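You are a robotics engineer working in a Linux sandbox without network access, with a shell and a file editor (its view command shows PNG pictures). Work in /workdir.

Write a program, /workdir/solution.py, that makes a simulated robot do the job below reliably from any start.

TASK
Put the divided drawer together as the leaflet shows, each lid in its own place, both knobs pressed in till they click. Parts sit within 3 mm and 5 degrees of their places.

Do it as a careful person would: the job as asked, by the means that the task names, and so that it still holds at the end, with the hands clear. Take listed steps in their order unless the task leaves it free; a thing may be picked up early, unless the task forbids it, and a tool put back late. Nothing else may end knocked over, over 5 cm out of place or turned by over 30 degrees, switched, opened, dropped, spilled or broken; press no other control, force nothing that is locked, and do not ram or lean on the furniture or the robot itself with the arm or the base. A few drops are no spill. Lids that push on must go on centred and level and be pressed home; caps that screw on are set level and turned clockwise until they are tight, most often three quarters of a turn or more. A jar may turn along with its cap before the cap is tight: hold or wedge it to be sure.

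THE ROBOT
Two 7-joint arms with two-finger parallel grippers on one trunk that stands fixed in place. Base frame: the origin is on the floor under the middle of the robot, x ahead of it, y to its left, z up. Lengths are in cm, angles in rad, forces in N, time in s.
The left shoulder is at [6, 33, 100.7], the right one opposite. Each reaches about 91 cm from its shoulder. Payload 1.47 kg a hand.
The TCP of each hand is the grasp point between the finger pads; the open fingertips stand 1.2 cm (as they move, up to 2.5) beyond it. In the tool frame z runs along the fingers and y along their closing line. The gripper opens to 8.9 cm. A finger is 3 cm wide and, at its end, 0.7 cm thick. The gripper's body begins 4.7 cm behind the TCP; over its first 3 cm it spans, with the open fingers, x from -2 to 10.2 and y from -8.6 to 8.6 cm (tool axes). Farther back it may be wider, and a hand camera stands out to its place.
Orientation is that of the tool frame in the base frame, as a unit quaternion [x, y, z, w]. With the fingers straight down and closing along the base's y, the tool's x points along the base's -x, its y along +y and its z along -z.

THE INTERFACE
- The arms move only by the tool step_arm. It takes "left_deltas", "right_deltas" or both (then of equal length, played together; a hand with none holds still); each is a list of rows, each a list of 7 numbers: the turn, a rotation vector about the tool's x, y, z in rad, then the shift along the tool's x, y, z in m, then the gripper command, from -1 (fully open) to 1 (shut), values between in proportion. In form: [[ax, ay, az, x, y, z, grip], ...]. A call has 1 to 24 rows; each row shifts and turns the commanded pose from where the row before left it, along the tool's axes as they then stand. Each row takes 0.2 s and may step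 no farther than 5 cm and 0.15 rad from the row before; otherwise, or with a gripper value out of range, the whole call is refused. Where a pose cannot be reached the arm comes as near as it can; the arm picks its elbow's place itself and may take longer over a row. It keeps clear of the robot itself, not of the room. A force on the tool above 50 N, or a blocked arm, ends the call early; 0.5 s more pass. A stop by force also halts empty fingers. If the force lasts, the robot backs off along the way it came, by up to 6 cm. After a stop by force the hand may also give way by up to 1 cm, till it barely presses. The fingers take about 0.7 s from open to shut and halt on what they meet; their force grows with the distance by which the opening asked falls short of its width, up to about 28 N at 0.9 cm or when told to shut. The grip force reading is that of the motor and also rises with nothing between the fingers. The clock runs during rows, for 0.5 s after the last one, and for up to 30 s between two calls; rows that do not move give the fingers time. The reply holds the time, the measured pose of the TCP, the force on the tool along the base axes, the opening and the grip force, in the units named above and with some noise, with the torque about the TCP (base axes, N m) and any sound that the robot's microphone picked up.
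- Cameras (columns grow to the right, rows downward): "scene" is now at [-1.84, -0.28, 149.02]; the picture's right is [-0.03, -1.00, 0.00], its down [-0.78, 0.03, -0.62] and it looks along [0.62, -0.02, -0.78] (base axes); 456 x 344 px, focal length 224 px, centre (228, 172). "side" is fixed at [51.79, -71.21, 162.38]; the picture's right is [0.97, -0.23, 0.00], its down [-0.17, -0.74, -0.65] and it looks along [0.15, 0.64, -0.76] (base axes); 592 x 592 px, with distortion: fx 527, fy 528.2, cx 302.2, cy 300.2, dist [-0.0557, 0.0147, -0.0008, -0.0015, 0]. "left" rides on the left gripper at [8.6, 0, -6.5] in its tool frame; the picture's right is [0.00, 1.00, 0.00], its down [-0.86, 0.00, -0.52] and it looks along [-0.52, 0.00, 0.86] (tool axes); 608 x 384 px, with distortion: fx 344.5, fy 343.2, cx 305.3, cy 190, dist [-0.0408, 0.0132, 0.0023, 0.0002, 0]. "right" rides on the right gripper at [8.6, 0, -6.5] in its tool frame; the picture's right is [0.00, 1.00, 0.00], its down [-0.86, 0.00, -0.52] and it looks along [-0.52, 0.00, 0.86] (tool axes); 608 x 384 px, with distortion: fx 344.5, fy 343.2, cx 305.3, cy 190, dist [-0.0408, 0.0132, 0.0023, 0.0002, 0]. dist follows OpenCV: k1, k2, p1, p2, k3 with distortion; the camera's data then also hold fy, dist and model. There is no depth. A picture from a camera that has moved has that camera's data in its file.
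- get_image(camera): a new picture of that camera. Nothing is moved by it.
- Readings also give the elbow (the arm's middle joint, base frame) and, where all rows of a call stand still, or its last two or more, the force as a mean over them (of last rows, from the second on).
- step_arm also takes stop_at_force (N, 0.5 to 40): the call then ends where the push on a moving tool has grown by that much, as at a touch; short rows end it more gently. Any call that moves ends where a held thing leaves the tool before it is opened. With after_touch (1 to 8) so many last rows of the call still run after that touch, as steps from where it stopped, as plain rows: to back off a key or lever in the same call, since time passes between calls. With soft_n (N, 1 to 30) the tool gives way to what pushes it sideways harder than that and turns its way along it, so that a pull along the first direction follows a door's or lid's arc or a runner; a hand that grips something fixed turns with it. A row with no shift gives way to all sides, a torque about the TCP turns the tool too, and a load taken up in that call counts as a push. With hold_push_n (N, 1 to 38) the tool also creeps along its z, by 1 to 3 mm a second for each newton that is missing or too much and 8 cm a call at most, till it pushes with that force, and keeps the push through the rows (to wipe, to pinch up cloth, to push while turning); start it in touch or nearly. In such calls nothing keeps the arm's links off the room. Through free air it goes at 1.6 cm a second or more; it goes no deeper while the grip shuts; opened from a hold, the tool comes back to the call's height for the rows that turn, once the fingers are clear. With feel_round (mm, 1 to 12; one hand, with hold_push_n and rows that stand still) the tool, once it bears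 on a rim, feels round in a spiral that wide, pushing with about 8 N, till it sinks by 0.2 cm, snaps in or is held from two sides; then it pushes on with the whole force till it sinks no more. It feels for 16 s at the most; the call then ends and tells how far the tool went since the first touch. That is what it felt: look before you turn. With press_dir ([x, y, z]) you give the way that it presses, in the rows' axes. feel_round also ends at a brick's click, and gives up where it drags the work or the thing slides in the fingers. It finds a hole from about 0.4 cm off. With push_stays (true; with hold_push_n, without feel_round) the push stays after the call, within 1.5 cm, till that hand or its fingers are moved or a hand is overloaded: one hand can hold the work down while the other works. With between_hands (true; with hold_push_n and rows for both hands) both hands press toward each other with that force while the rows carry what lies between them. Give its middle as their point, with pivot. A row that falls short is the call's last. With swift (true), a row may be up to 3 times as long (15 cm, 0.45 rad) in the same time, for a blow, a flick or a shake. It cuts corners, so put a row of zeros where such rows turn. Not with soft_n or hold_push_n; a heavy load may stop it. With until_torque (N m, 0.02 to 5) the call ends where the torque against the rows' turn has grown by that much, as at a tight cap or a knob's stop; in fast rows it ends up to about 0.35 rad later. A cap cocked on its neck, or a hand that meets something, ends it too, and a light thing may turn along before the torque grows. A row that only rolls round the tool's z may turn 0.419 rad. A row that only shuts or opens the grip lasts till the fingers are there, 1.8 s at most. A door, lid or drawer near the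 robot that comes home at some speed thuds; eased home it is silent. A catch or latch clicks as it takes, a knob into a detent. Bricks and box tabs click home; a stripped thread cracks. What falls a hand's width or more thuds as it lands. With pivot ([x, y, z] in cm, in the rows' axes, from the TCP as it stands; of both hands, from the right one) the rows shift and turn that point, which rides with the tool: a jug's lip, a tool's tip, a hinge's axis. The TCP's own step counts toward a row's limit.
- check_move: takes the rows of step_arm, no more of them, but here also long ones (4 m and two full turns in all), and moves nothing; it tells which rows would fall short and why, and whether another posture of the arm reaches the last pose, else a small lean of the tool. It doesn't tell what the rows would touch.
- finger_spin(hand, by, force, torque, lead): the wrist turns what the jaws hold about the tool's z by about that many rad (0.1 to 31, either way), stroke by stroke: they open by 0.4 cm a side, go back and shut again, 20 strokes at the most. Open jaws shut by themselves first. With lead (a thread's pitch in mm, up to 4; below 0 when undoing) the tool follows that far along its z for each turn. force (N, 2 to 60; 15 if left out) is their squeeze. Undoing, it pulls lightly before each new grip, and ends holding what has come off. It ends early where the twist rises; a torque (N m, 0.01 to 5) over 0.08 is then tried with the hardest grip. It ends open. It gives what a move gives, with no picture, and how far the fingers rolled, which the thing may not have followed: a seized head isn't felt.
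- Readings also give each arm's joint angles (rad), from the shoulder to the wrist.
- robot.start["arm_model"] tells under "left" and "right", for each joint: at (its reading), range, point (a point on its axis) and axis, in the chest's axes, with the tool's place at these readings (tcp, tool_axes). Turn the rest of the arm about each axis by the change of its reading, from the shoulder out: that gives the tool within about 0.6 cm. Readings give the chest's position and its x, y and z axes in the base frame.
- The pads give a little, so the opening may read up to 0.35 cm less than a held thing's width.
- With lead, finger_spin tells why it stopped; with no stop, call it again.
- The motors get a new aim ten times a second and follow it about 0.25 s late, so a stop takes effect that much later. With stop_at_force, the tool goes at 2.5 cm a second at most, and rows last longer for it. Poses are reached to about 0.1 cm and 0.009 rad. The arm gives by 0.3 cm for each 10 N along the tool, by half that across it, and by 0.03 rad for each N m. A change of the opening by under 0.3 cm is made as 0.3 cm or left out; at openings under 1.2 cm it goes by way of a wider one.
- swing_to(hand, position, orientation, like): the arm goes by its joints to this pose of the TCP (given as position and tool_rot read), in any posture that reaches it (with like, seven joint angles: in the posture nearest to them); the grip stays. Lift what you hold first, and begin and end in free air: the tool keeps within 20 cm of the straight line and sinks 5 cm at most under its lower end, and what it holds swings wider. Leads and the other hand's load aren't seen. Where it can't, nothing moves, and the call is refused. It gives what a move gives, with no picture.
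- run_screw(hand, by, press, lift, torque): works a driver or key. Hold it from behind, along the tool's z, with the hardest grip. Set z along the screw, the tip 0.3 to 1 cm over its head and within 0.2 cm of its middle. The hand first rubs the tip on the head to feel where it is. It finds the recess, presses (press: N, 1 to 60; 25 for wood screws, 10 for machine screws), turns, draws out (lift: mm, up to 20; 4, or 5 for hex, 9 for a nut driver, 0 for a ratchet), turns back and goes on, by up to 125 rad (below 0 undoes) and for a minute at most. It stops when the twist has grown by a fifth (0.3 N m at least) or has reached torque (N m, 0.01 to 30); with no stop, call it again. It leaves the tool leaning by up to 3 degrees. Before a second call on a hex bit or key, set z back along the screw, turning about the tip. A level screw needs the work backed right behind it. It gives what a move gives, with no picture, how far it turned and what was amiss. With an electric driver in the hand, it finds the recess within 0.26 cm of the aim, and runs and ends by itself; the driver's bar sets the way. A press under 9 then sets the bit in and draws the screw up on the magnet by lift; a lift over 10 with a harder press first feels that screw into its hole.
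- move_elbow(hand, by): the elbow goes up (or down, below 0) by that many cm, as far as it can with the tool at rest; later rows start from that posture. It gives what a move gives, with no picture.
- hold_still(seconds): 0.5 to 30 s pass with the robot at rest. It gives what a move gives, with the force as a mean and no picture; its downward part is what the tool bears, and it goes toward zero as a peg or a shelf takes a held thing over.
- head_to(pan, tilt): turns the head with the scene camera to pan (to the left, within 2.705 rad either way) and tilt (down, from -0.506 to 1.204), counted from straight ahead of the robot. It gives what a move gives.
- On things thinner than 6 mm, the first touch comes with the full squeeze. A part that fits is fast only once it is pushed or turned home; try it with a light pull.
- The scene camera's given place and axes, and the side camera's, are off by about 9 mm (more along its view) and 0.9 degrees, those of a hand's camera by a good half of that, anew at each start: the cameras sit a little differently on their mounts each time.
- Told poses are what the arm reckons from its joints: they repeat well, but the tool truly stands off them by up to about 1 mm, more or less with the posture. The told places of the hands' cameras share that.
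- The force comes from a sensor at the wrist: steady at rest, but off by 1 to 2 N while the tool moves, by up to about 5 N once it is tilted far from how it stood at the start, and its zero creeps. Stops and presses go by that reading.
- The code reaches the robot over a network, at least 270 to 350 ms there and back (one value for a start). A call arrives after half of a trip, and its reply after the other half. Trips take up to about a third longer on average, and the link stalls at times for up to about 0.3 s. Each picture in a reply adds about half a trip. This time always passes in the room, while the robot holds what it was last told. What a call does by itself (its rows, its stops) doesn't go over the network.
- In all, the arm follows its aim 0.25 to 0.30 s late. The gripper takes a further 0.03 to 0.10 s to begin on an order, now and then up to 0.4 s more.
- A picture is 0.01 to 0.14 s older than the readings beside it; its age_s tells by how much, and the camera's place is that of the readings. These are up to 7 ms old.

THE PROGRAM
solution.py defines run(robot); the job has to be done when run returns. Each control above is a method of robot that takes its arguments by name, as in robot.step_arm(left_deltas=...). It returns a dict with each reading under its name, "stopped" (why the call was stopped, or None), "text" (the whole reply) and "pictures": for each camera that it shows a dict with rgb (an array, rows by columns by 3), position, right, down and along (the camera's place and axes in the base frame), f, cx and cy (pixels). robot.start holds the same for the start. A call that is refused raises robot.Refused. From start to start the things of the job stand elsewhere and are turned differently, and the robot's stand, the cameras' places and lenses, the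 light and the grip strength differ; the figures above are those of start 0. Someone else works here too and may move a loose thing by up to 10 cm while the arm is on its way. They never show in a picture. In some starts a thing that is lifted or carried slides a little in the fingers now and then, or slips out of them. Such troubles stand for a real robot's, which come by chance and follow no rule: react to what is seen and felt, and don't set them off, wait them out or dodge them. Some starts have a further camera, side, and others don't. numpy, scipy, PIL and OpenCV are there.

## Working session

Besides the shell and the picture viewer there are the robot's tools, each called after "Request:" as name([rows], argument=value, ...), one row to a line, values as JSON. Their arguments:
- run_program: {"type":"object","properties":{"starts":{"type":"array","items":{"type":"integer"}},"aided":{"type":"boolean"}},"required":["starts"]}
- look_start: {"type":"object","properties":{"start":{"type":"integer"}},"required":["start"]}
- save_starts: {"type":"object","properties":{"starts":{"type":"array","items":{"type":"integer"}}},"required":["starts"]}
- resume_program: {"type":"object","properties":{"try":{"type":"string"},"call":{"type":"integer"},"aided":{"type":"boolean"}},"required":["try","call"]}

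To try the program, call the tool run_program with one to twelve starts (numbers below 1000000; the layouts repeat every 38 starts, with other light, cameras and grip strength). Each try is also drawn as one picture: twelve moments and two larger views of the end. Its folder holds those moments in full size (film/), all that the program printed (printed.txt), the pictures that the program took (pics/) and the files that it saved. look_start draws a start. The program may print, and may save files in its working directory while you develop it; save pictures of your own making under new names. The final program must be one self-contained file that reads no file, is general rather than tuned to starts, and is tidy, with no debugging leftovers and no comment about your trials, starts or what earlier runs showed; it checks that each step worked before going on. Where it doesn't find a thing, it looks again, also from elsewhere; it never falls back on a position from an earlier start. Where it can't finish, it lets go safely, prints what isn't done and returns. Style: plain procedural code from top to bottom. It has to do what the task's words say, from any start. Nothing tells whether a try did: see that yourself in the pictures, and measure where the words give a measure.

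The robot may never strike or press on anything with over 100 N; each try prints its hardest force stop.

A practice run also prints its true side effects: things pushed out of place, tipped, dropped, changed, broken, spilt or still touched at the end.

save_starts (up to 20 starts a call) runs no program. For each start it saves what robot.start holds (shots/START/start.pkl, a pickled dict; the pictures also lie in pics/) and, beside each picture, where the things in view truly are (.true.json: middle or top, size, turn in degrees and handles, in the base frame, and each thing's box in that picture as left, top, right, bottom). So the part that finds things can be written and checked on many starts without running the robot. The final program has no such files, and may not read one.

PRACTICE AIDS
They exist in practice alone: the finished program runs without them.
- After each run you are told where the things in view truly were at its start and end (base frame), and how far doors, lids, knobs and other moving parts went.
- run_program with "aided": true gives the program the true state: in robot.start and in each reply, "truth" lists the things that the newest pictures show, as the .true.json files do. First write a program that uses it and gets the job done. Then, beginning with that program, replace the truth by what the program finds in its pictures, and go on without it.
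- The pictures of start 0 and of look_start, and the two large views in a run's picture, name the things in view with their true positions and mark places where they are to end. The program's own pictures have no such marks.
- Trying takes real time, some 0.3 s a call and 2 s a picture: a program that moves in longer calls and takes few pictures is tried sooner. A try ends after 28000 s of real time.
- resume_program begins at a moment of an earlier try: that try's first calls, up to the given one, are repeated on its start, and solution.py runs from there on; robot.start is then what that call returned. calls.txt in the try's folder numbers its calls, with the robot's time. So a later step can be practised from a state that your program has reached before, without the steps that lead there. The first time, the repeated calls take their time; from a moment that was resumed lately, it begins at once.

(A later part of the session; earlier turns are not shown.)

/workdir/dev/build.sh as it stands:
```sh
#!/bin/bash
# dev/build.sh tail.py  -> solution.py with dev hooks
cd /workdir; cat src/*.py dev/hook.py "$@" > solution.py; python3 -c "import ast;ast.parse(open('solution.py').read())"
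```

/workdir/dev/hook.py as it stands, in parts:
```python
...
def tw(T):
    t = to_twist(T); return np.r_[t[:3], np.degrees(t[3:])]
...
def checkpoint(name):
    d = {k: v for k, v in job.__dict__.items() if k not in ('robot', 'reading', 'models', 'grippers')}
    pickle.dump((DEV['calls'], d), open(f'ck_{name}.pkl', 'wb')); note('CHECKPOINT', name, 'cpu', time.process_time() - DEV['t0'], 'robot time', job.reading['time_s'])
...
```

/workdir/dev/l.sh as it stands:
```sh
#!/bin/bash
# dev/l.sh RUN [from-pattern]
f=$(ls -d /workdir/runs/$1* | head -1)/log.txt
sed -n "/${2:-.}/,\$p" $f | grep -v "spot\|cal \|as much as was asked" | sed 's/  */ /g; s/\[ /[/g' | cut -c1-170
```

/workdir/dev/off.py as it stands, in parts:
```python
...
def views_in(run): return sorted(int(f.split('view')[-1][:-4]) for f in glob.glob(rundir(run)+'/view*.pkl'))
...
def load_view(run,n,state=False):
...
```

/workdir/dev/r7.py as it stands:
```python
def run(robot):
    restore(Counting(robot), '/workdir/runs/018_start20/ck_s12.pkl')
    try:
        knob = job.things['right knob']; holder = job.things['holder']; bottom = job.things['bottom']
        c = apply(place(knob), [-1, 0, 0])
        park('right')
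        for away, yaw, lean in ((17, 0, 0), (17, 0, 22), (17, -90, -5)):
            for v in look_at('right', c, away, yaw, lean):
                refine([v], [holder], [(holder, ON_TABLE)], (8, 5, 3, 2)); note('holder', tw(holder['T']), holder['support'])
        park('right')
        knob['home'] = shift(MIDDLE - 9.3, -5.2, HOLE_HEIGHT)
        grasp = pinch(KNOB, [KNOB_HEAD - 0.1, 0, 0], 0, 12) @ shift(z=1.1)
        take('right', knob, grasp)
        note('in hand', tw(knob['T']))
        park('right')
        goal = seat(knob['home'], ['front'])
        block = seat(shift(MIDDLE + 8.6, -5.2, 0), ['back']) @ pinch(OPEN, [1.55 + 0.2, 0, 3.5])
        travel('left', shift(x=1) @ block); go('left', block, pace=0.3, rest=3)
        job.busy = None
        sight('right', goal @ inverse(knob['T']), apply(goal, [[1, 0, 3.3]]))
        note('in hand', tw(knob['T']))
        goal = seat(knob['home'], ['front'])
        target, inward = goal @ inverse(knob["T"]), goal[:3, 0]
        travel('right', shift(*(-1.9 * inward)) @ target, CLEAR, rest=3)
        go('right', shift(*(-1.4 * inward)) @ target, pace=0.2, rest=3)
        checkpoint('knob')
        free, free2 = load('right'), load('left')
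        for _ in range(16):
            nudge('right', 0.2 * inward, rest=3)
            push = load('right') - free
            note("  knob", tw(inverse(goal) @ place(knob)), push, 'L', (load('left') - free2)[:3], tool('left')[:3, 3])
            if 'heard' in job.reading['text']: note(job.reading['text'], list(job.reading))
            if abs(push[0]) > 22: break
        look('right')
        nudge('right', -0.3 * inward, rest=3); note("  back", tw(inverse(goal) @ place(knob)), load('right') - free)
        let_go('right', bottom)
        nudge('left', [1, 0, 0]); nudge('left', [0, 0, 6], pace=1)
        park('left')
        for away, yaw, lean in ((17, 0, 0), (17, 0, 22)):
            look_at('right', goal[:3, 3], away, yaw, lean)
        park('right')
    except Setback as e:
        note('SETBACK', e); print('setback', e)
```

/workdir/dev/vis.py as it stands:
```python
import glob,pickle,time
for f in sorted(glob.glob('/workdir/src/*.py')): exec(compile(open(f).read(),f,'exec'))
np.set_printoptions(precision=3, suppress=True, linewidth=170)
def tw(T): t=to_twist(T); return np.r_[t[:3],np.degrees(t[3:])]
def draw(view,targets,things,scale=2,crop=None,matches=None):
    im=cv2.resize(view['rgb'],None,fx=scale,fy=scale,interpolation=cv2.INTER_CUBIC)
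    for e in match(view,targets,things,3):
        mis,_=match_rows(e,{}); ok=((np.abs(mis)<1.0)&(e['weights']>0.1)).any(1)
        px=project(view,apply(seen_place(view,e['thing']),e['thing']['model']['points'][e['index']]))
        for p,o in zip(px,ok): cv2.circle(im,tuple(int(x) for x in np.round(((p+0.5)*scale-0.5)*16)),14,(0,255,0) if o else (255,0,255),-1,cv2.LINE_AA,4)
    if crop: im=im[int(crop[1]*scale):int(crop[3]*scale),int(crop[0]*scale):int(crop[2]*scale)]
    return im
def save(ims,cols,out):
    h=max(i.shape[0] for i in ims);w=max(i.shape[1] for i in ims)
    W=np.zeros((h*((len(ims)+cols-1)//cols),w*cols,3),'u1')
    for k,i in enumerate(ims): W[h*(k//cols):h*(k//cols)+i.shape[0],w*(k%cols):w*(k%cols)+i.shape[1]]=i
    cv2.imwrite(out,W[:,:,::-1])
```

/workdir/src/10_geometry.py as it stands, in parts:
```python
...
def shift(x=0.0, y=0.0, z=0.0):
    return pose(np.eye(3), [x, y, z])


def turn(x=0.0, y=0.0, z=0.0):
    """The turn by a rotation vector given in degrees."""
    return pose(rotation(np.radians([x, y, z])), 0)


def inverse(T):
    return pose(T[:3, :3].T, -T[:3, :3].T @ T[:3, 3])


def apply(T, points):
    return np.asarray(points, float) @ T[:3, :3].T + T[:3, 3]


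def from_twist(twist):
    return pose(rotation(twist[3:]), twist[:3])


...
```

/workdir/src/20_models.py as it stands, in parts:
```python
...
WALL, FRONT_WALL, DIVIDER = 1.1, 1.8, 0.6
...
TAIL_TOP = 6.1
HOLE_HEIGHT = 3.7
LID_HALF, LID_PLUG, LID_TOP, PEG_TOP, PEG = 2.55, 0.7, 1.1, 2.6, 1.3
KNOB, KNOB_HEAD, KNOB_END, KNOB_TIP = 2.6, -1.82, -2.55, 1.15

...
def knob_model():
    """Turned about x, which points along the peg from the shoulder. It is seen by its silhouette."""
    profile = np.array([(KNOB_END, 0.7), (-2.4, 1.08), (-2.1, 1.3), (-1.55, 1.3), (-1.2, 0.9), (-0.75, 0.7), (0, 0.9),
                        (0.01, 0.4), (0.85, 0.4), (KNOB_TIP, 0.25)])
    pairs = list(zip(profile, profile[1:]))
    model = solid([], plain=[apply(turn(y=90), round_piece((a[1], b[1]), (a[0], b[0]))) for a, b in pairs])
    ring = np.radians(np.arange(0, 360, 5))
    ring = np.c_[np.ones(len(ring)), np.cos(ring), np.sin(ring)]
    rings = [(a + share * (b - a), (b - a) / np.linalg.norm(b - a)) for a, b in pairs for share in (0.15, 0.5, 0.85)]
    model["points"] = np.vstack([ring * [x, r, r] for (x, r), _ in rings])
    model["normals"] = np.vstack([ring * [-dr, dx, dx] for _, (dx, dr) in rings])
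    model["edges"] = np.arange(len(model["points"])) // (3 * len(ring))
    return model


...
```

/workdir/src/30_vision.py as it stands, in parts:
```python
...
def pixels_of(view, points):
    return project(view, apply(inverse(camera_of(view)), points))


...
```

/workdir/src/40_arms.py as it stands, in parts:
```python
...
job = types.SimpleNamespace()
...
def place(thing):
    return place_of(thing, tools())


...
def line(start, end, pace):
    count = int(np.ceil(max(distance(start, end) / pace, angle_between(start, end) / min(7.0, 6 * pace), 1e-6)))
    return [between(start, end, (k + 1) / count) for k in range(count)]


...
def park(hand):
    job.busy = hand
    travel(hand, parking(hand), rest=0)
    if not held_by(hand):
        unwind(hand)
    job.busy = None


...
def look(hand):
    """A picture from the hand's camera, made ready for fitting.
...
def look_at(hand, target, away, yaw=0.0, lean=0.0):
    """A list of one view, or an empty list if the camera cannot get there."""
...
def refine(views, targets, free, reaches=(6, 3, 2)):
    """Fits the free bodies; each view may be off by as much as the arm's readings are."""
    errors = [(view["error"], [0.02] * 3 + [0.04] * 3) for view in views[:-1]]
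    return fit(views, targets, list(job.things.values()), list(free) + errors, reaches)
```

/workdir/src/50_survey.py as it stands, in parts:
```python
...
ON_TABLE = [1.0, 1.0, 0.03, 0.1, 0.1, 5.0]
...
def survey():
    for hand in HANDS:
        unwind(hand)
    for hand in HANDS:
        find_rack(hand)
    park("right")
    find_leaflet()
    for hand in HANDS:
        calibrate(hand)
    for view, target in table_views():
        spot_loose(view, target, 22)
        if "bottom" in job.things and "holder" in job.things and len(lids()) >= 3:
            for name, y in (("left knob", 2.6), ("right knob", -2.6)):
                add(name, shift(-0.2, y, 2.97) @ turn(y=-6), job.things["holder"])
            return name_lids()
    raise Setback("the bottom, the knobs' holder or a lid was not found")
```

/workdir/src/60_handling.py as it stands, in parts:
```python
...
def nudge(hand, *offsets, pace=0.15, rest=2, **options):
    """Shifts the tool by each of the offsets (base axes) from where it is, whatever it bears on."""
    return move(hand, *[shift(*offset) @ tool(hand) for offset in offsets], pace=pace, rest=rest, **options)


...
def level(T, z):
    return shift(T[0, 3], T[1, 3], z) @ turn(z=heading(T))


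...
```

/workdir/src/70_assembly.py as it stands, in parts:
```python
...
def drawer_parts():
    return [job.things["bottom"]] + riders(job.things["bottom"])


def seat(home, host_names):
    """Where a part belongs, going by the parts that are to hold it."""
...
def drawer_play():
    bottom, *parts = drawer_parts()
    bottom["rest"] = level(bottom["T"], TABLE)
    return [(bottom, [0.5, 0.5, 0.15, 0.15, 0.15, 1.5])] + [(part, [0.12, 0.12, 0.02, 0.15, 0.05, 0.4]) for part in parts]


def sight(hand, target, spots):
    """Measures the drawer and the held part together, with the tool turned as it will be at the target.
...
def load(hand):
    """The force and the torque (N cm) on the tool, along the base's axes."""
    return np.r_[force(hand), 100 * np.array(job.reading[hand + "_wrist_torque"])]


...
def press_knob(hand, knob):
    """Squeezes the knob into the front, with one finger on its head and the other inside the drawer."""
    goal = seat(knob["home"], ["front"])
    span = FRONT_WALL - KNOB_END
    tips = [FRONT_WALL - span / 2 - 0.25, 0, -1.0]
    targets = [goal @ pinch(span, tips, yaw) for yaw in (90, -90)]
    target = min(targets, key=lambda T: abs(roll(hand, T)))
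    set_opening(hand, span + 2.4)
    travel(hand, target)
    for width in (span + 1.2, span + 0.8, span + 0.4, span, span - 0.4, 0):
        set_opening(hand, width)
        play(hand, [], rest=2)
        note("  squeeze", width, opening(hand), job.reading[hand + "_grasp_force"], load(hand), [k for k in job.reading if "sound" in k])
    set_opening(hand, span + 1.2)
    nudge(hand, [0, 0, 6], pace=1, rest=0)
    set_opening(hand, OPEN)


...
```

View /workdir/v/a.png

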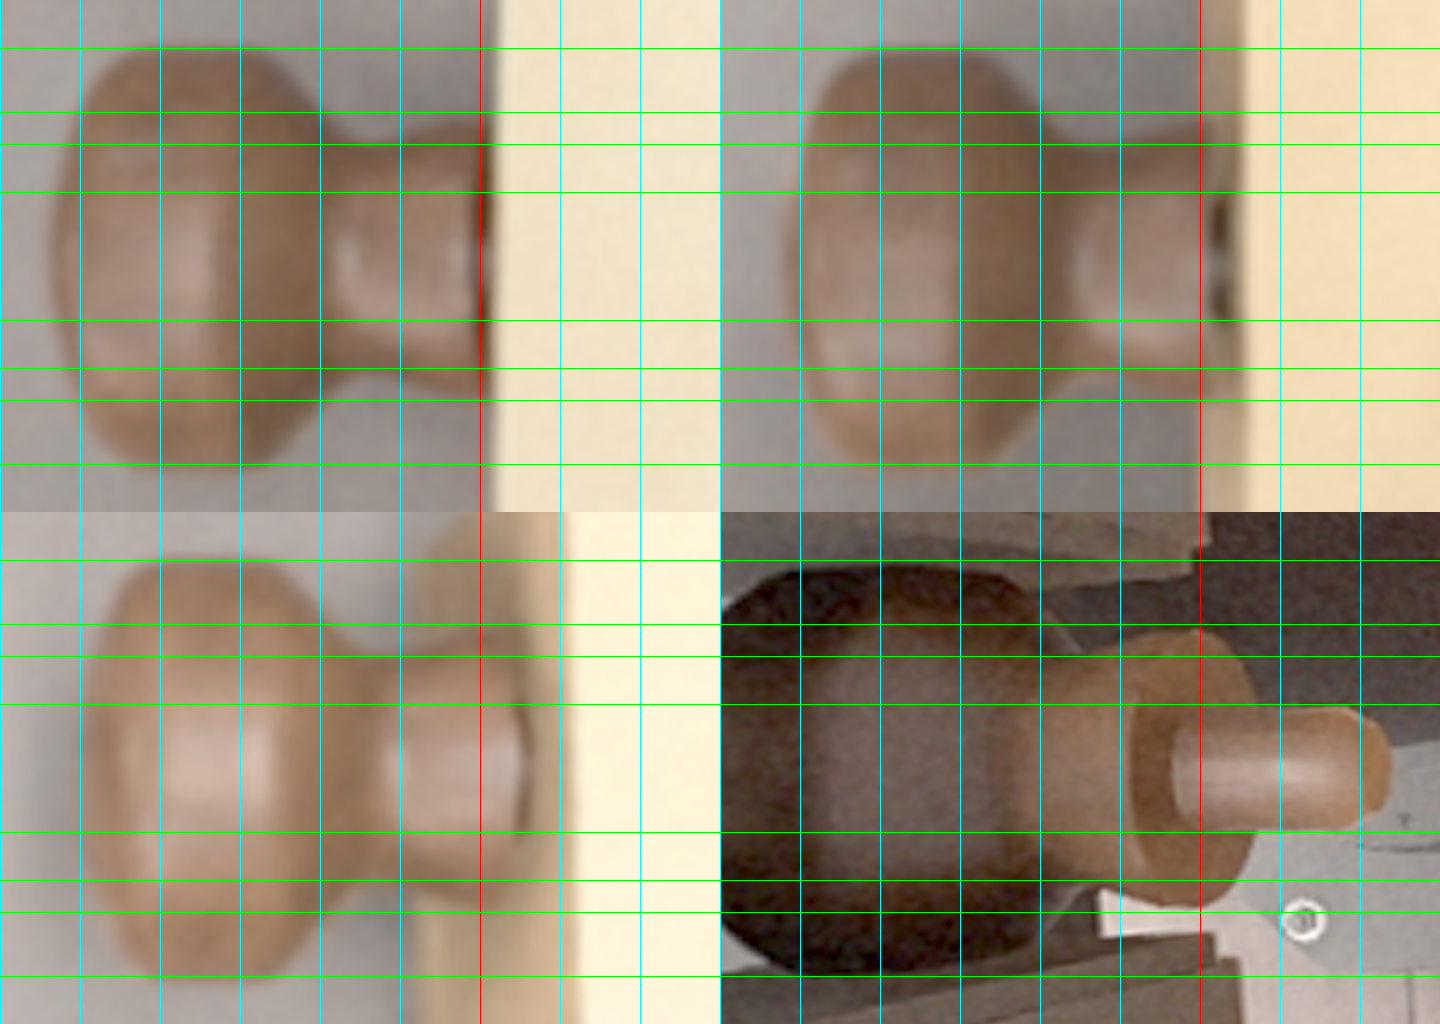

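```bash
cd /workdir; python3 - <<'E'
p='src/20_models.py'; s=open(p).read()
s=s.replace("KNOB, KNOB_HEAD, KNOB_END, KNOB_TIP = 2.6, -1.82, -2.55, 1.15","KNOB, KNOB_HEAD, KNOB_END, KNOB_TIP = 2.6, -1.8, -2.5, 1.2")
s=s.replace('''[(KNOB_END, 0.7), (-2.4, 1.08), (-2.1, 1.3), (-1.55, 1.3), (-1.2, 0.9), (-0.75, 0.7), (0, 0.9),
                        (0.01, 0.4), (0.85, 0.4), (KNOB_TIP, 0.25)]''','''[(KNOB_END, 0.9), (-2.38, 1.15), (-2.15, 1.3), (-1.43, 1.3), (-0.87, 0.72), (-0.65, 0.68), (0, 0.88),
                        (0.01, 0.39), (1.0, 0.39), (KNOB_TIP, 0.27)]''')
open(p,'w').write(s)
p='src/50_survey.py'; s=open(p).read()
s=s.replace("shift(-0.2, y, 2.97)","shift(-0.15, y, 2.93)")
open(p,'w').write(s)
p='dev/r7.py'; s=open(p).read()
a=s.index("        for away, yaw, lean in ((17, 0, 0), (17, 0, 22), (17, -90"); b=s.index("        knob['home']")
s=s[:a]+"        for n, y in (('left knob', 2.6), ('right knob', -2.6)): job.things[n]['T'] = shift(-0.15, y, 2.93) @ turn(y=-6)\n"+s[b:]
s=s.replace("        sight('right'","        keep = knob['T']\n        sight('right'").replace("        goal = seat(knob['home'], ['front'])\n        target","        knob['T'] = keep\n        goal = seat(knob['home'], ['front'])\n        target")
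open(p,'w').write(s)
E
cat > /tmp/a.py <<'E'
exec(open('/workdir/dev/off.py').read())
for run,n in (('019',486),('019',492),('019',489),('019',498),('018',487)):
    v=load_view(run,n,True); k=job.things['right knob']; H=job.things['holder']
    k['T']=shift(-0.15,-2.6,2.93)@turn(y=-6); b=k['T']; H['rest']=level(H['T'],74)
    refine([v],[k,H],[(H,ON_TABLE),(k,[.2,.05,.01,.01,.3,.3])],(8,5,3,2)); print(tw(inverse(b)@k['T']),k['support'],k['seen'],tw(H['T']))
v=load_view('018',495,True); k=job.things['right knob']; b=k['T']
refine([v],[k],[(k,[.3,.1,.3,.01,4,4])],(8,5,3,2)); print(tw(inverse(b)@k['T']),k['support'],k['seen'],k['spread'])
E
python3 /tmp/a.py; dev/build.sh dev/r7.py
```

```text
[ 0.016  0.025  0.003 -0.     0.071  0.167] 0.9466666666666667 75 [ 34.007 -10.508  74.104  -0.032  -0.14    0.054]
[ 0.029  0.018 -0.001  0.    -0.061  0.   ] 0.8559670781893004 243 [ 34.009 -10.536  74.088   0.016  -0.056  -0.151]
[ 0.091 -0.01   0.003 -0.     0.075  0.042] 0.927536231884058 69 [ 33.979 -10.503  74.051  -0.027  -0.207   0.062]
[-0.028  0.023  0.006 -0.     0.027 -0.069] 0.7901234567901234 81 [ 34.034 -10.518  74.091  -0.044  -0.102   0.015]
[-0.023  0.007  0.006 -0.     0.052 -0.288] 0.7931034482758621 58 [ 34.141 -10.631  74.032  -0.044  -0.038  -0.051]
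[-0.087  0.003 -0.03   0.    -3.98  -0.351] 0.8876404494382022 89 [0.021 0.004 0.029 0.01  0.534 0.173]
```

Request:
resume_program(try="018_start20", call=481)

```text
start 20: the program ran to its end; ended at 1081 s after 19 calls; force stops 0; side effects: drawer knob2 is still touched; picture: runs/020_start20/film.png
truly, at the start (base frame, cm): drawer bottom middle [41.6, 9.8, 74.5], turned 96.0 degrees; left drawer side middle [47.7, 28.5, 78.1], turned -90.0 degrees; right drawer side middle [50.7, -16.5, 78.1], turned -90.0 degrees; drawer back middle [47.0, 42.0, 77.6], turned 0.0 degrees; oak drawer front middle [47.0, 47.0, 78.1], turned 0.0 degrees; long divider middle [47.0, 37.5, 76.6], turned 0.0 degrees; long divider middle [47.0, 33.0, 76.6], turned 0.0 degrees; short divider middle [50.0, -21.0, 76.6], turned 0.0 degrees; short divider middle [50.0, -25.5, 76.6], turned 0.0 degrees; short divider middle [50.0, -30.0, 76.6], turned 0.0 degrees; short divider middle [50.0, -34.5, 76.6], turned 0.0 degrees; walnut lid middle [35.8, -38.1, 75.3], turned 59.0 degrees; maple lid middle [58.4, -44.8, 75.3], turned -165.0 degrees; cherry lid middle [56.1, -8.4, 75.3], turned 150.0 degrees; walnut knob middle [33.1, -7.9, 76.9], turned -90.0 degrees; walnut knob middle [33.1, -13.1, 76.9], turned -90.0 degrees
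truly, at the end (base frame, cm): drawer bottom middle [38.7, 10.8, 74.5], turned 89.0 degrees; left drawer side middle [39.1, 24.0, 77.5], turned -91.0 degrees; right drawer side middle [38.6, -2.5, 77.5], turned -91.0 degrees; drawer back middle [46.2, 10.7, 78.0], turned -91.0 degrees; oak drawer front middle [29.7, 10.8, 77.5], turned -91.0 degrees; long divider middle [40.8, 10.7, 77.0], turned -91.0 degrees; long divider middle [35.6, 10.8, 77.0], turned -91.0 degrees; short divider middle [38.0, 3.0, 77.0], turned -1.0 degrees; short divider middle [38.1, 8.2, 77.0], turned 0.0 degrees; short divider middle [38.2, 13.3, 77.0], turned -1.0 degrees; short divider middle [38.3, 18.6, 77.0], turned -1.0 degrees; walnut lid middle [38.2, 16.0, 79.6], turned 179.0 degrees; maple lid middle [38.1, 10.8, 79.6], turned -91.0 degrees; cherry lid middle [38.1, 5.6, 79.6], turned 180.0 degrees; walnut knob middle [33.1, -7.9, 76.9], turned -90.0 degrees; walnut knob middle [28.2, -11.0, 89.8], turned -90.0 degrees
setback the right arm does not get there
```

```bash
cd /workdir; dev/l.sh 020; tail -8 runs/020_start20/joints.txt
```

```text
[487] take right knob right [0.014 0.134 0.071 -0.055 0.021 -0.187] 0.767 73
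[492] gripped 2.61 28.3 [-0.69 -2. 1.49]
[493] in hand [1.837 0. 1.798 -179.014 0. -18.817]
[498] SOUND right hand out of reach, approached as far as the arm can: row 12 (row 12: the arm would meet the other arm; short by 2.2 cm and 0.017 rad)
[499] SOUND right hand out of reach, approached as far as the arm can: row 1 (row 1: the arm would meet the other arm; short by 2.9 cm and 0.017 rad)
[500] SOUND right hand out of reach, approached as far as the arm can: row 1 (row 1: the arm would meet the other arm; short by 2.9 cm and 0.017 rad)
[500] SETBACK the right arm does not get there
493 step_arm right [ 30. -13.  78.] [ 0.37 -0.19  0.31  2.94 -0.83  0.19  1.49] [  5. -32. 130.]
494 step_arm right [ 32. -43. 106.] [ 0.56 -0.89 -0.57  2.34 -0.44  1.61  0.15] [ -9. -46. 123.]
495 step_arm left [49.  6. 85.] [ 1.74  1.29 -1.63  1.94  1.29  1.52 -0.22] [  7.   4. 109.]
496 step_arm left [49.  5. 79.] [ 1.73  1.35 -1.51  1.97  1.4   1.42 -0.24] [  7.   4. 107.]
497 step_arm left [48.  5. 79.] [ 1.75  1.34 -1.51  1.99  1.38  1.42 -0.22] [  6.   4. 107.]
498 step_arm right [ 27. -11.  91.] [ 0.83 -0.61  0.06  2.77 -0.11  0.89  0.96] [ -3. -42. 128.]
499 step_arm right [ 27. -11.  91.] [ 0.83 -0.61  0.06  2.77 -0.11  0.89  0.95] [ -3. -42. 128.]
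500 step_arm right [ 27. -11.  91.] [ 0.83 -0.61  0.06  2.77 -0.11  0.89  0.95] [ -3. -42. 128.]
```

```bash
cd /workdir; sed -i "s/^        park('right')\n        for n/XX/" dev/r7.py; python3 - <<'E'
p='/workdir/dev/r7.py'; s=open(p).read()
s=s.replace("        park('right')\n","        park('right'); park('left')\n",1)
open(p,'w').write(s)
E
dev/build.sh dev/r7.py
```

```text
(no output)
```

Request:
resume_program(try="018_start20", call=481)

```text
start 20: the program ran to its end; ended at 1157 s after 55 calls; force stops 0; side effects: none; picture: runs/021_start20/film.png
truly, at the start (base frame, cm): drawer bottom middle [41.6, 9.8, 74.5], turned 96.0 degrees; left drawer side middle [47.7, 28.5, 78.1], turned -90.0 degrees; right drawer side middle [50.7, -16.5, 78.1], turned -90.0 degrees; drawer back middle [47.0, 42.0, 77.6], turned 0.0 degrees; oak drawer front middle [47.0, 47.0, 78.1], turned 0.0 degrees; long divider middle [47.0, 37.5, 76.6], turned 0.0 degrees; long divider middle [47.0, 33.0, 76.6], turned 0.0 degrees; short divider middle [50.0, -21.0, 76.6], turned 0.0 degrees; short divider middle [50.0, -25.5, 76.6], turned 0.0 degrees; short divider middle [50.0, -30.0, 76.6], turned 0.0 degrees; short divider middle [50.0, -34.5, 76.6], turned 0.0 degrees; walnut lid middle [35.8, -38.1, 75.3], turned 59.0 degrees; maple lid middle [58.4, -44.8, 75.3], turned -165.0 degrees; cherry lid middle [56.1, -8.4, 75.3], turned 150.0 degrees; walnut knob middle [33.1, -7.9, 76.9], turned -90.0 degrees; walnut knob middle [33.1, -13.1, 76.9], turned -90.0 degrees
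truly, at the end (base frame, cm): drawer bottom middle [39.6, 10.6, 74.5], turned 90.0 degrees; left drawer side middle [39.4, 23.8, 77.5], turned -90.0 degrees; right drawer side middle [38.9, -2.7, 77.5], turned -90.0 degrees; drawer back middle [46.5, 10.7, 78.0], turned -91.0 degrees; oak drawer front middle [30.0, 10.5, 77.5], turned -91.0 degrees; long divider middle [41.0, 10.6, 77.0], turned -91.0 degrees; long divider middle [35.8, 10.6, 77.0], turned -91.0 degrees; short divider middle [38.3, 2.8, 77.0], turned 0.0 degrees; short divider middle [38.4, 8.0, 77.0], turned 0.0 degrees; short divider middle [38.5, 13.2, 77.0], turned 0.0 degrees; short divider middle [38.6, 18.4, 77.0], turned 0.0 degrees; walnut lid middle [38.6, 15.8, 79.6], turned 180.0 degrees; maple lid middle [38.4, 10.6, 79.6], turned -91.0 degrees; cherry lid middle [38.3, 5.4, 79.6], turned 180.0 degrees; walnut knob middle [33.1, -7.9, 76.9], turned -90.0 degrees; walnut knob middle [27.2, 6.6, 75.0], turned -92.0 degrees
```

```bash
cd /workdir; dev/l.sh 021 | grep -v "sight [lbswmc]\|sight right s"; grep -n "left" runs/021_start20/joints.txt | head -8
```

```text
[489] take right knob right [0.016 0.123 0.079 -0.056 0.006 -0.293] 0.843 70
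[494] gripped 2.61 27.5 [-1.36 -0.92 0.07]
[495] in hand [1.792 0. 1.802 -178.994 -0. -19.001]
[501] mount [0. -0. 0. -0. -0. -0.009]
[501] sight front [-0.034 0.112 -0.003 0.24 -0.002 -0.101] 0.79 240
[501] sight right knob [0.104 0.014 0.29 0.002 -6.202 0.205] 0.62 88
[501] in hand [1.955 -0.014 1.54 -179.736 0.319 -9.289]
[504] CHECKPOINT knob cpu 0.769 robot time 1093.9
[505] knob [-1.176 -0.011 0.042 0.062 0.139 -0.074] [0.36 0.19 0.02 -4. 5. -1. ] L [0. -0.02 -0.02] [48.42 5.49 78.92]
[506] knob [-1.056 -0.009 0.051 0.062 0.139 -0.074] [-1.93 0.12 0.38 -2. 4. -2. ] L [-0.01 -0.01 -0.03] [48.41 5.49 78.93]
[507] knob [-0.949 0.003 0.086 0.061 0.253 -0.074] [-3.6 -0.41 1.02 2. 6. -1. ] L [-0.01 -0.01 -0.04] [48.41 5.49 78.93]
[508] knob [-0.854 0.009 0.055 -0.632 0.019 -0.03 ] [-6.14 -1.13 1.27 -1. 2. -5. ] L [1.85 0.41 0.07] [48.46 5.5 78.95]
[509] knob [-0.757 0.038 -0. -0.531 0.134 0.096] [-7.86 -0.75 1.14 -4. 4. -4. ] L [3.55 0.15 -0.28] [48.53 5.5 78.93]
[510] knob [-0.64 0.028 0.025 -0.556 0.248 0.324] [-8.99 0.26 0.07 1. 16. 0. ] L [5.17 -0.27 -0.84] [48.59 5.54 78.95]
[511] knob [-0.55 0.029 0.015 -0.556 0.248 0.324] [-11.08 -0.22 1.82 -1. 13. -2. ] L [6.96 -0.43 -1.34] [48.68 5.55 78.96]
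[512] knob [-0.48 0.035 0.024 -0.568 0.248 0.438] [-12.38 -0.77 2.35 0. 13. -3. ] L [7.94 -0.4 -1.45] [48.78 5.56 78.96]
[513] knob [-0.393 0.06 0.07 -0.58 0.361 0.552] [-14.46 -1.1 2.6 2. 9. -3. ] L [9.57 -0.43 -1.81] [48.86 5.6 78.99]
[514] knob [-0.229 0.096 -0. -0.252 0.604 0.701] [-15.36 -0.35 1.8 -2. 21. -2. ] L [11.6 -0.28 -2.28] [48.98 5.63 79.01]
[515] knob [-0.159 0.067 0.029 -0.252 0.604 0.701] [-16.45 -0.56 2.26 -2. 22. -3. ] L [12.59 -0.43 -2.91] [49.04 5.66 79.04]
[516] knob [-0.002 0.094 0.004 -0.265 0.718 0.815] [-17.86 -0.64 2.23 0. 21. -1. ] L [14.03 -0.14 -2.69] [49.1 5.66 79.07]
[517] knob [0.108 0.106 0.004 -0.265 0.718 0.815] [-18.61 -0.66 2.24 -3. 23. -3. ] L [14.59 -0.05 -2.61] [49.13 5.67 79.08]
[518] knob [0.338 0.104 -0.058 -0.277 0.718 0.929] [-18.81 -0.42 1.77 -7. 25. -3. ] L [14.97 0. -2.49] [49.16 5.68 79.1 ]
[519] knob [0.538 0.107 -0.009 -0.277 0.718 0.929] [-18.71 -0.51 1.91 -8. 25. -4. ] L [15.06 -0.02 -2.53] [49.17 5.68 79.11]
[520] knob [0.748 0.101 -0.06 -0.277 0.718 0.929] [-18.08 -0.87 1.93 -3. 25. -2. ] L [15. 0.01 -2.46] [49.17 5.68 79.11]
[522] back [0.753 0.103 -0.061 -0.251 0.49 0.701] [-13.39 0.22 0.91 -4. 19. 1. ]
3:484 step_arm left [ 32.  43. 106.] [ 1.69  0.99 -2.5   2.33  0.53  1.68 -1.  ] [  6.  11. 120.]
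4:485 swing_to left [ 32.  43. 106.] [-0.26 -0.69 -0.08  2.37 -0.05  1.47 -0.31] [ -8.  30. 127.]
15:497 step_arm left [49.  6. 85.] [ 0.1   0.32  0.5   2.03 -0.22  0.84  0.7 ] [ 19.  29. 127.]
16:498 step_arm left [49.  5. 79.] [ 0.14  0.44  0.44  2.07 -0.3   0.68  0.76] [ 22.  28. 125.]
17:499 step_arm left [48.  5. 79.] [ 0.14  0.42  0.45  2.1  -0.29  0.66  0.77] [ 22.  29. 125.]
42:526 step_arm left [49.  5. 79.] [ 0.14  0.44  0.44  2.06 -0.3   0.68  0.76] [ 22.  28. 125.]
43:527 step_arm left [49.  5. 85.] [ 0.11  0.32  0.48  2.04 -0.2   0.82  0.7 ] [ 19.  29. 127.]
44:528 step_arm left [ 32.  43. 106.] [-0.28 -0.7  -0.06  2.37 -0.04  1.47 -0.32] [ -8.  29. 127.]
```

```bash
cd /workdir; cat > /tmp/a.py <<'E'
exec(open('/workdir/dev/off.py').read())
ns=views_in('021'); print(ns)
ims=[]
v=load_view('021',501,True); k=job.things['right knob']
ims.append(draw(v,[k],[k],3.2,(210,130,410,330)))
k['T']=from_twist(np.r_[1.792,0,1.802,np.radians([-178.994,0,-19.001])])
ims.append(draw(v,[k],[k],3.2,(210,130,410,330)))
v=load_view('021',ns[-1],True)
job.things['bottom']['T']=shift(38.95,10.55,74)@turn(z=-0.5); 
refine([v],[job.things['front']],[(job.things['bottom'],[.5,.5,.05,.1,.1,1])],(12,8,5,3)); F=job.things['front']; print(tw(place(F)),F['support'])
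xs,zs=np.meshgrid(np.linspace(-7,7,1400),np.linspace(7.5,-0.5,800))
P=apply(place(F),np.c_[xs.ravel(),np.full(xs.size,-0.9),zs.ravel()])
im=cv2.remap(v['rgb'],pixels_of(v,P).reshape(800,1400,2).astype('f4'),None,cv2.INTER_CUBIC)
for z in (0,3.7,7): cv2.line(im,(0,int((7.5-z)*100)),(1400,int((7.5-z)*100)),(0,255,0),1)
for x in (-5.2,5.2): cv2.line(im,(int((x+7)*100),0),(int((x+7)*100),800),(0,255,0),1)
ims.append(cv2.resize(im,None,fx=.5,fy=.5,interpolation=cv2.INTER_AREA))
save(ims,3,'/workdir/v/a.png')
E
python3 /tmp/a.py
```

```text
[489, 501, 521, 531, 534]
[ 30.03   10.549  74.015   0.083  -0.327 -91.032] 0.9605263157894737
```

View /workdir/v/a.png

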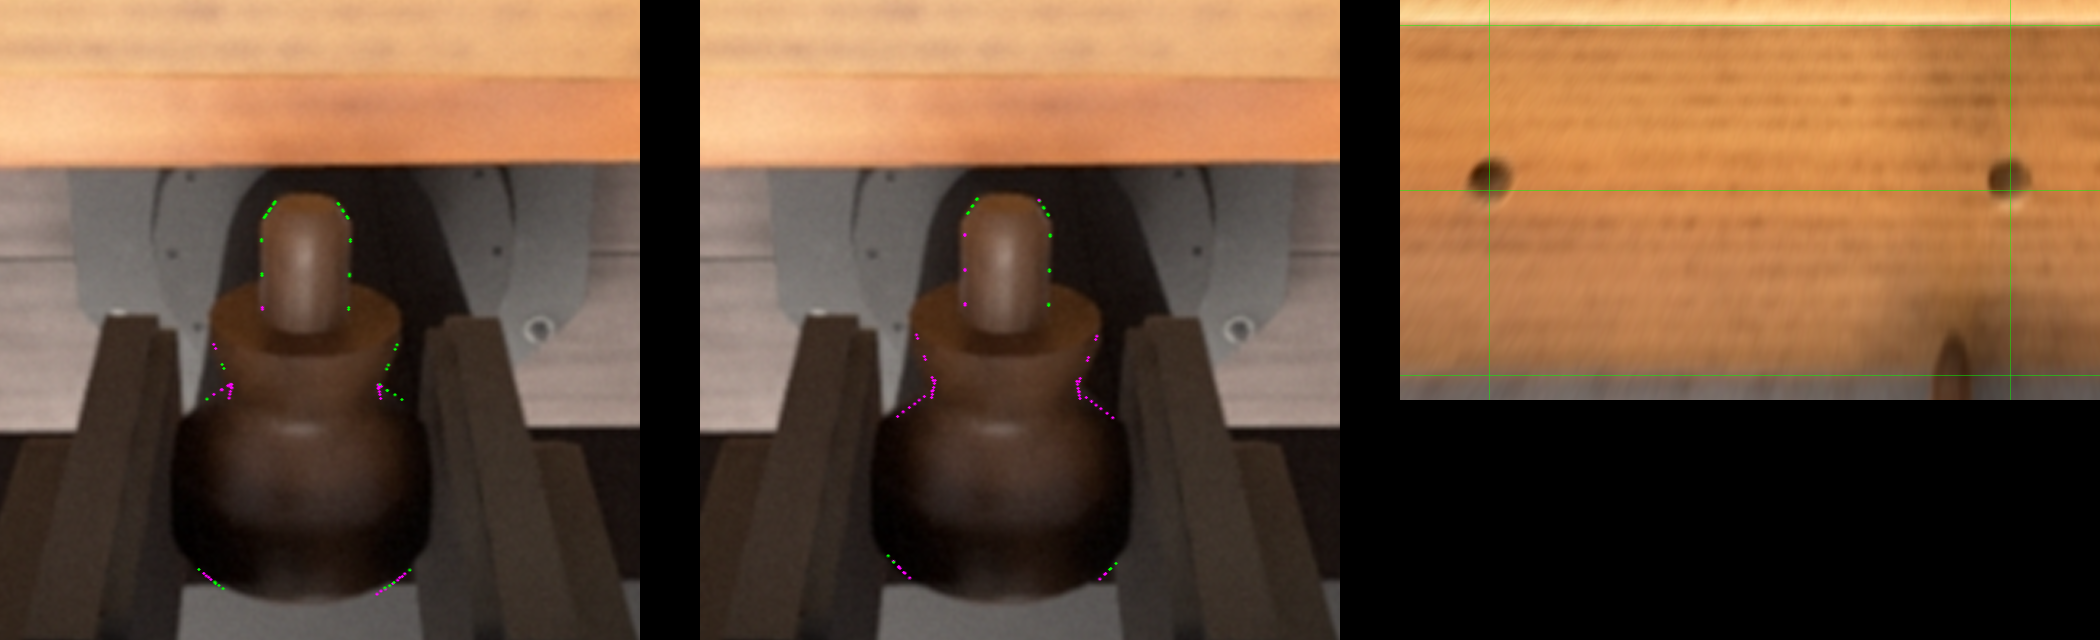

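```bash
cd /workdir; cat > /tmp/a.py <<'E'
exec(open('/workdir/dev/off.py').read())
M=pickle.load(open('/workdir/dev/mount20.pkl','rb')); print(type(M), M.keys() if hasattr(M,'keys') else '')
ims=[]
for name in ('front_out','front_in'):
    p=pickle.load(open(f'/workdir/runs/006_start20/{name}.pkl','rb')); print(p.keys() if hasattr(p,'keys') else type(p))
    pic=p.get('pictures',p); pic=pic if 'rgb' in pic else list(pic.values())[0]
    print(pic['position'],pic['along'])
    ims.append(cv2.resize(pic['rgb'],None,fx=1.5,fy=1.5))
save(ims,2,'/workdir/v/a.png')
E
python3 /tmp/a.py
```

```text
<class 'dict'> dict_keys(['left', 'right'])
dict_keys(['pic', 'poses', 'cmd'])
[ 47.96 -13.87 109.3 ] [-0.002  0.855 -0.519]
dict_keys(['pic', 'poses', 'cmd'])
[ 47.99 -13.89 109.29] [-0.002  0.855 -0.519]
```

View /workdir/v/a.png

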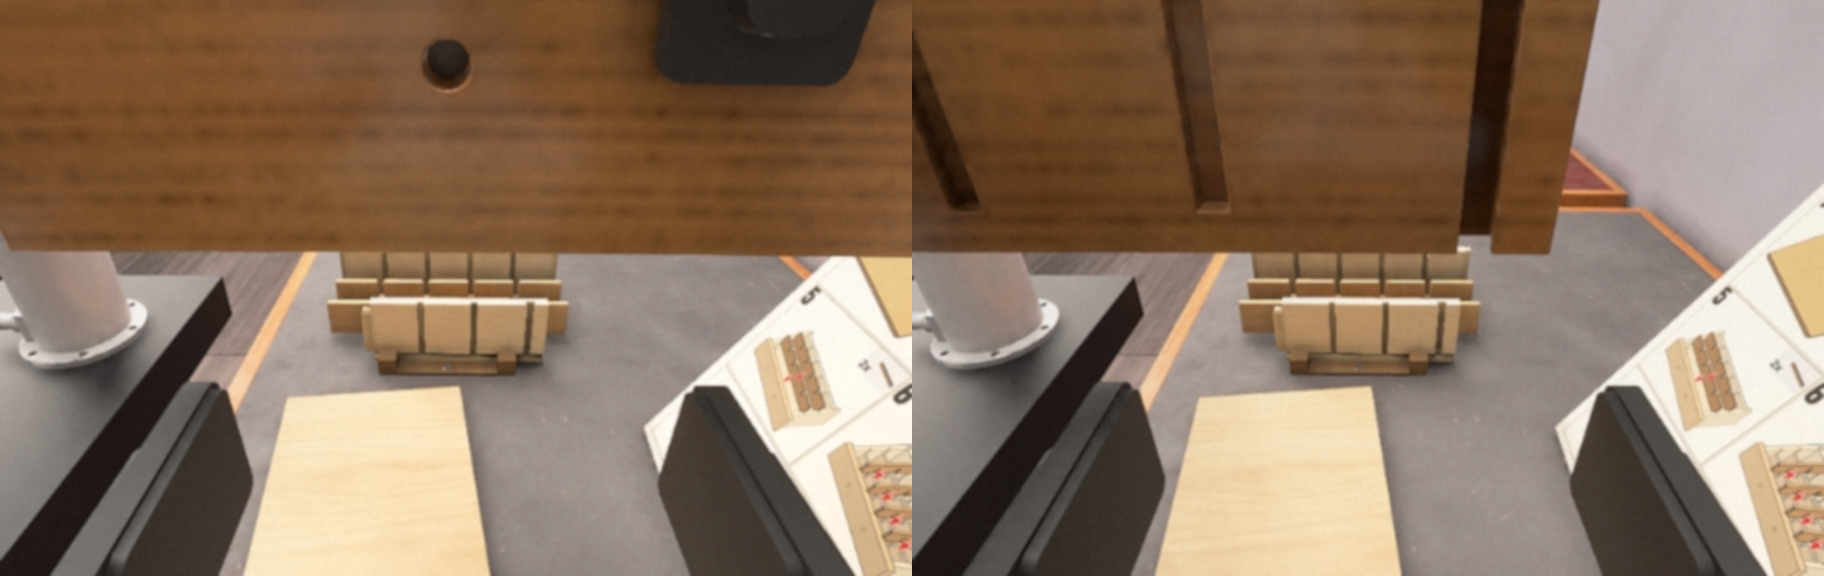

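```bash
cd /workdir; cat > /tmp/a.py <<'E'
exec(open('/workdir/dev/off.py').read())
p=pickle.load(open(f'/workdir/runs/006_start20/front_out.pkl','rb'))['pic']
K=np.array([[p['f'],0,p['cx']-.5],[0,p['fy'],p['cy']-.5],[0,0,1]])
def ray(u,v):
    xy=cv2.undistortPoints(np.array([[[u/1.5-.17,v/1.5-.17]]],'f8'),K,np.array(p['dist']))[0,0]
    r=np.array([p['right'],p['down'],p['along']]).T@np.r_[xy,1]; return r/r[1]
c,h,b=ray(9,249),ray(446.5,66.5),ray(446,253)
d=9.68/(h[0]-c[0]); print(d,(h[2]-b[2])*d, (ray(472,66)[0]-ray(421,66)[0])*d)
E
python3 /tmp/a.py; sed -i 's/^HOLE_HEIGHT = 3.7/HOLE_HEIGHT = 4.0/' src/20_models.py
```

```text
9.886821939793649 3.7950645425854233 0.9140281939129633
```

```bash
cd /workdir; sed -i 's/^HOLE_HEIGHT = 4.0/HOLE_HEIGHT = 3.93/' src/20_models.py; python3 - <<'E'
p='/workdir/dev/r7.py'; s=open(p).read()
s=s.replace("        knob['home']","""        for lean in (-45, -58):
            look_at('right', apply(place(job.things['front']), [0, -0.9, 4]), 24, 170, lean)
        park('right')
        knob['home']""",1)
s=s.replace("if abs(push[0]) > 22: break","if abs(push[0]) > 16: break")
a=s.index("        nudge('left', [1, 0, 0])"); b=s.index("    except")
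s=s[:a]+"""        nudge('left', [1, 0, 0]); nudge('left', [0, 0, 6], pace=1)
        park('left')
        look_at('right', goal[:3, 3], 17, 0, 10)
        checkpoint('k2')
        knob['T'] = knob['home']
        refine([look('right')], drawer_parts(), drawer_play(), (12, 8, 5, 3))
        press_knob('right', knob)
        look_at('right', goal[:3, 3], 17, 0, 10)
"""+s[b:]
open(p,'w').write(s)
p='/workdir/src/70_assembly.py'; s=open(p).read()
s=s.replace("tips = [FRONT_WALL - span / 2 - 0.25, 0, -1.0]","tips = [FRONT_WALL - span / 2 + 0.1, 0, -1.0]")
open(p,'w').write(s)
E
dev/build.sh dev/r7.py
```

```text
(no output)
```

Request:
resume_program(try="018_start20", call=481)

```text
start 20: the program ran to its end; ended at 1214 s after 81 calls; force stops 0; side effects: none; picture: runs/022_start20/film.png
truly, at the start (base frame, cm): drawer bottom middle [41.6, 9.8, 74.5], turned 96.0 degrees; left drawer side middle [47.7, 28.5, 78.1], turned -90.0 degrees; right drawer side middle [50.7, -16.5, 78.1], turned -90.0 degrees; drawer back middle [47.0, 42.0, 77.6], turned 0.0 degrees; oak drawer front middle [47.0, 47.0, 78.1], turned 0.0 degrees; long divider middle [47.0, 37.5, 76.6], turned 0.0 degrees; long divider middle [47.0, 33.0, 76.6], turned 0.0 degrees; short divider middle [50.0, -21.0, 76.6], turned 0.0 degrees; short divider middle [50.0, -25.5, 76.6], turned 0.0 degrees; short divider middle [50.0, -30.0, 76.6], turned 0.0 degrees; short divider middle [50.0, -34.5, 76.6], turned 0.0 degrees; walnut lid middle [35.8, -38.1, 75.3], turned 59.0 degrees; maple lid middle [58.4, -44.8, 75.3], turned -165.0 degrees; cherry lid middle [56.1, -8.4, 75.3], turned 150.0 degrees; walnut knob middle [33.1, -7.9, 76.9], turned -90.0 degrees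; walnut knob middle [33.1, -13.1, 76.9], turned -90.0 degrees
truly, at the end (base frame, cm): drawer bottom middle [39.7, 10.5, 74.5], turned 91.0 degrees; left drawer side middle [39.4, 23.7, 77.5], turned -89.0 degrees; right drawer side middle [39.0, -2.7, 77.5], turned -89.0 degrees; drawer back middle [46.5, 10.6, 78.0], turned -91.0 degrees; oak drawer front middle [30.1, 10.3, 77.5], turned -91.0 degrees; long divider middle [41.1, 10.6, 77.0], turned -91.0 degrees; long divider middle [35.9, 10.5, 77.0], turned -91.0 degrees; short divider middle [38.4, 2.7, 77.0], turned 1.0 degrees; short divider middle [38.4, 7.9, 77.0], turned 1.0 degrees; short divider middle [38.5, 13.1, 77.0], turned 1.0 degrees; short divider middle [38.6, 18.3, 77.0], turned 1.0 degrees; walnut lid middle [38.6, 15.7, 79.6], turned -180.0 degrees; maple lid middle [38.5, 10.5, 79.6], turned -90.0 degrees; cherry lid middle [38.4, 5.3, 79.6], turned 180.0 degrees; walnut knob middle [33.1, -7.9, 76.9], turned -90.0 degrees; walnut knob middle [28.4, 5.2, 77.8], turned -91.0 degrees
```

```bash
cd /workdir; dev/l.sh 022 | grep -v "sight [lbswmc]\|sight right s"
```

```text
[497] take right knob right [0.003 0.126 0.091 -0.058 0.016 -0.216] 0.829 76
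[502] gripped 2.61 27.7 [-1.08 -1.46 1.23]
[503] in hand [1.915 0. 1.773 -179.014 0. -18.81 ]
[509] mount [0. -0. 0. -0. -0. -0.015]
[509] sight front [-0.028 0.061 -0.003 0.313 0.002 0.031] 0.74 242
[509] sight right knob [0.151 0.046 0.44 -0.005 -11.166 -0.138] 0.77 84
[509] in hand [2.154 -0.046 1.374 179.976 0.215 1.304]
[512] CHECKPOINT knob cpu 0.861 robot time 1114.7
[513] knob [-1.161 0.055 0.04 -0.067 0.422 0.067] [-0.29 -0.19 -0.07 1. -6. 0. ] L [0. 0.02 0.01] [48.41 5.45 78.86]
[514] knob [-0.96 0.041 0.039 -0.169 0.409 -0.06 ] [-0.72 -0.44 0.05 -1. -2. -2. ] L [0. 0.01 0.04] [48.41 5.45 78.86]
[515] knob [-0.801 0.051 0.018 -0.067 0.422 0.067] [-2.19 -0.37 -0.44 -1. 1. -1. ] L [0. 0.02 0.03] [48.41 5.45 78.87]
[516] knob [-0.601 0.047 -0.024 -0.169 0.421 -0.059] [-0.76 -0.18 -0.64 -1. -7. -1. ] L [0.02 0.04 0.01] [48.41 5.45 78.86]
[517] knob [-0.37 0.037 -0.015 -0.067 0.422 0.067] [-0.63 -0.05 -0.2 3. -10. 1. ] L [-0.03 0.05 0. ] [48.41 5.45 78.86]
[518] knob [-0.181 0.04 -0.026 -0.067 0.422 0.067] [-0.48 -0.03 0.03 1. -10. 1. ] L [-0.02 0.06 -0.01] [48.41 5.45 78.86]
[519] knob [0.019 0.064 -0.037 -0.067 0.422 0.067] [-1.19 -0.17 0. 5. -5. 1. ] L [-0.04 0.08 0.01] [48.41 5.45 78.87]
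[520] knob [0.057 0.014 -0.002 -0.068 0.536 0.067] [-4.43 -0.66 0.54 3. -3. 0. ] L [0. 0.04 0.03] [48.41 5.45 78.87]
[521] knob [0.157 0.04 -0.013 -0.079 0.535 0.181] [-6.03 -0.72 0.42 2. 1. -1. ] L [1.46 0.51 0.08] [48.45 5.47 78.89]
[522] knob [0.275 0.009 -0.028 -0.194 0.649 0.169] [-7.5 -0.49 -0.15 2. 5. 0. ] L [3.21 0.31 -0.18] [48.53 5.47 78.9 ]
[523] knob [0.384 0.064 -0.019 -0.206 0.648 0.283] [-8.95 -0.34 -0.19 3. 6. 0. ] L [4.87 -0.09 -1.17] [48.61 5.51 78.92]
[524] knob [0.521 0.091 -0.024 -0.218 0.762 0.397] [-10.98 -0.5 0.34 1. 7. -2. ] L [6.6 0.1 -1.46] [48.71 5.54 78.93]
[525] knob [0.618 0.112 -0.059 -0.219 0.876 0.397] [-12.62 -0.88 0.48 2. 10. -2. ] L [8.5 0.32 -1.78] [48.83 5.57 78.96]
[526] knob [0.698 0.088 -0.079 -0.231 0.876 0.511] [-13.74 0.07 0.51 2. 13. 0. ] L [9.48 0.34 -2.13] [48.89 5.59 78.97]
[527] knob [0.825 0.088 -0.085 -0.255 0.99 0.739] [-15.66 -0.08 0.85 2. 15. 0. ] L [11.87 0.21 -2.96] [49.02 5.65 78.94]
[528] SOUND heard: snap
[528] knob [0.975 0.107 -0.076 -0.369 0.989 0.728] [-16.46 -1.12 1.83 1. 18. -2. ] L [12.55 0.26 -3.1 ] [49.06 5.66 78.95]
[528] time_s: 1145.1
left_position: [49.06, 5.66, 78.95]
left_tool_rot: [1.0, -0.002, 0.007, 0.002]
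left_ft_force: [12.7, 0.4, -3.5]
left_mean force: [12.56, 0.26, -3.42]
left_wrist_torque: [0.0, 0.2, 0.22]
left_gripper_width: 8.85
left_grasp_force: 0.1
left_joint angles: [0.14, 0.428, 0.438, 2.086, -0.291, 0.672, 0.77]
left_elbow: [22.0, 28.49, 125.41]
right_position: [27.41, 5.78, 79.25]
right_tool_rot: [0.995, -0.001, 0.099, 0.004]
right_ft_force: [-17.7, -2.0, 2.2]
right_mean force: [-17.44, -2.02, 2.13]
right_wrist_torque: [0.14, 0.04, 0.02]
right_gripper_width: 2.61
right_grasp_force: 27.7
right_joint angles: [0.764, 0.201, 0.339, 2.396, -0.508, 0.524, 1.536]
right_elbow: [12.48, -24.31, 128.4]
right joints allow a turn about the tool's z of: [1.571, -5.061]
chest position: [-0.01, 0.01, 100.7]
chest axes: [[1.0, 0.0, 0.0], [0.0, 1.0, 0.0], [0.0, 0.0, 1.0]]
head pan, tilt: [0.0, 0.749]
heard: snap ['stopped' 'text' 'time_s' 'left_position' 'left_tool_rot' 'left_ft_force' 'left_mean force' 'left_wrist_torque' 'left_gripper_width' 'left_grasp_force' 'left
 'right_position' 'right_tool_rot' 'right_ft_force' 'right_mean force' 'right_wrist_torque' 'right_gripper_width' 'right_grasp_force' 'right_joint angles' 'right_elbow'
 "right joints allow a turn about the tool's z of" 'chest position' 'chest axes' 'head pan, tilt' 'heard' 'pictures']
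[530] back [0.958 0.102 -0.071 -0.231 0.876 0.511] [-11.3 0.31 -0.04 1. 17. 4. ]
[540] CHECKPOINT k2 cpu 1.094 robot time 1167.3
[546] squeeze 5.5 5.5 0.0 [-1.19 -1.23 0.37 20. -21. 2. ] []
[548] squeeze 5.1 5.07 0.1 [-1.24 -1.29 0.34 21. -22. 2. ] []
[550] squeeze 4.7 4.68 0.0 [-1.56 -1.25 0.3 21. -21. 2. ] []
[552] squeeze 4.3 4.41 2.7 [-3.46 -0.78 0.71 20. -20. 6. ] []
[554] squeeze 3.9 4.41 14.0 [-1.23 -1.1 0.6 17. -21. 3. ] []
[556] squeeze 0 4.41 27.3 [-1.06 -1.08 0.67 16. -23. 2. ] []
```

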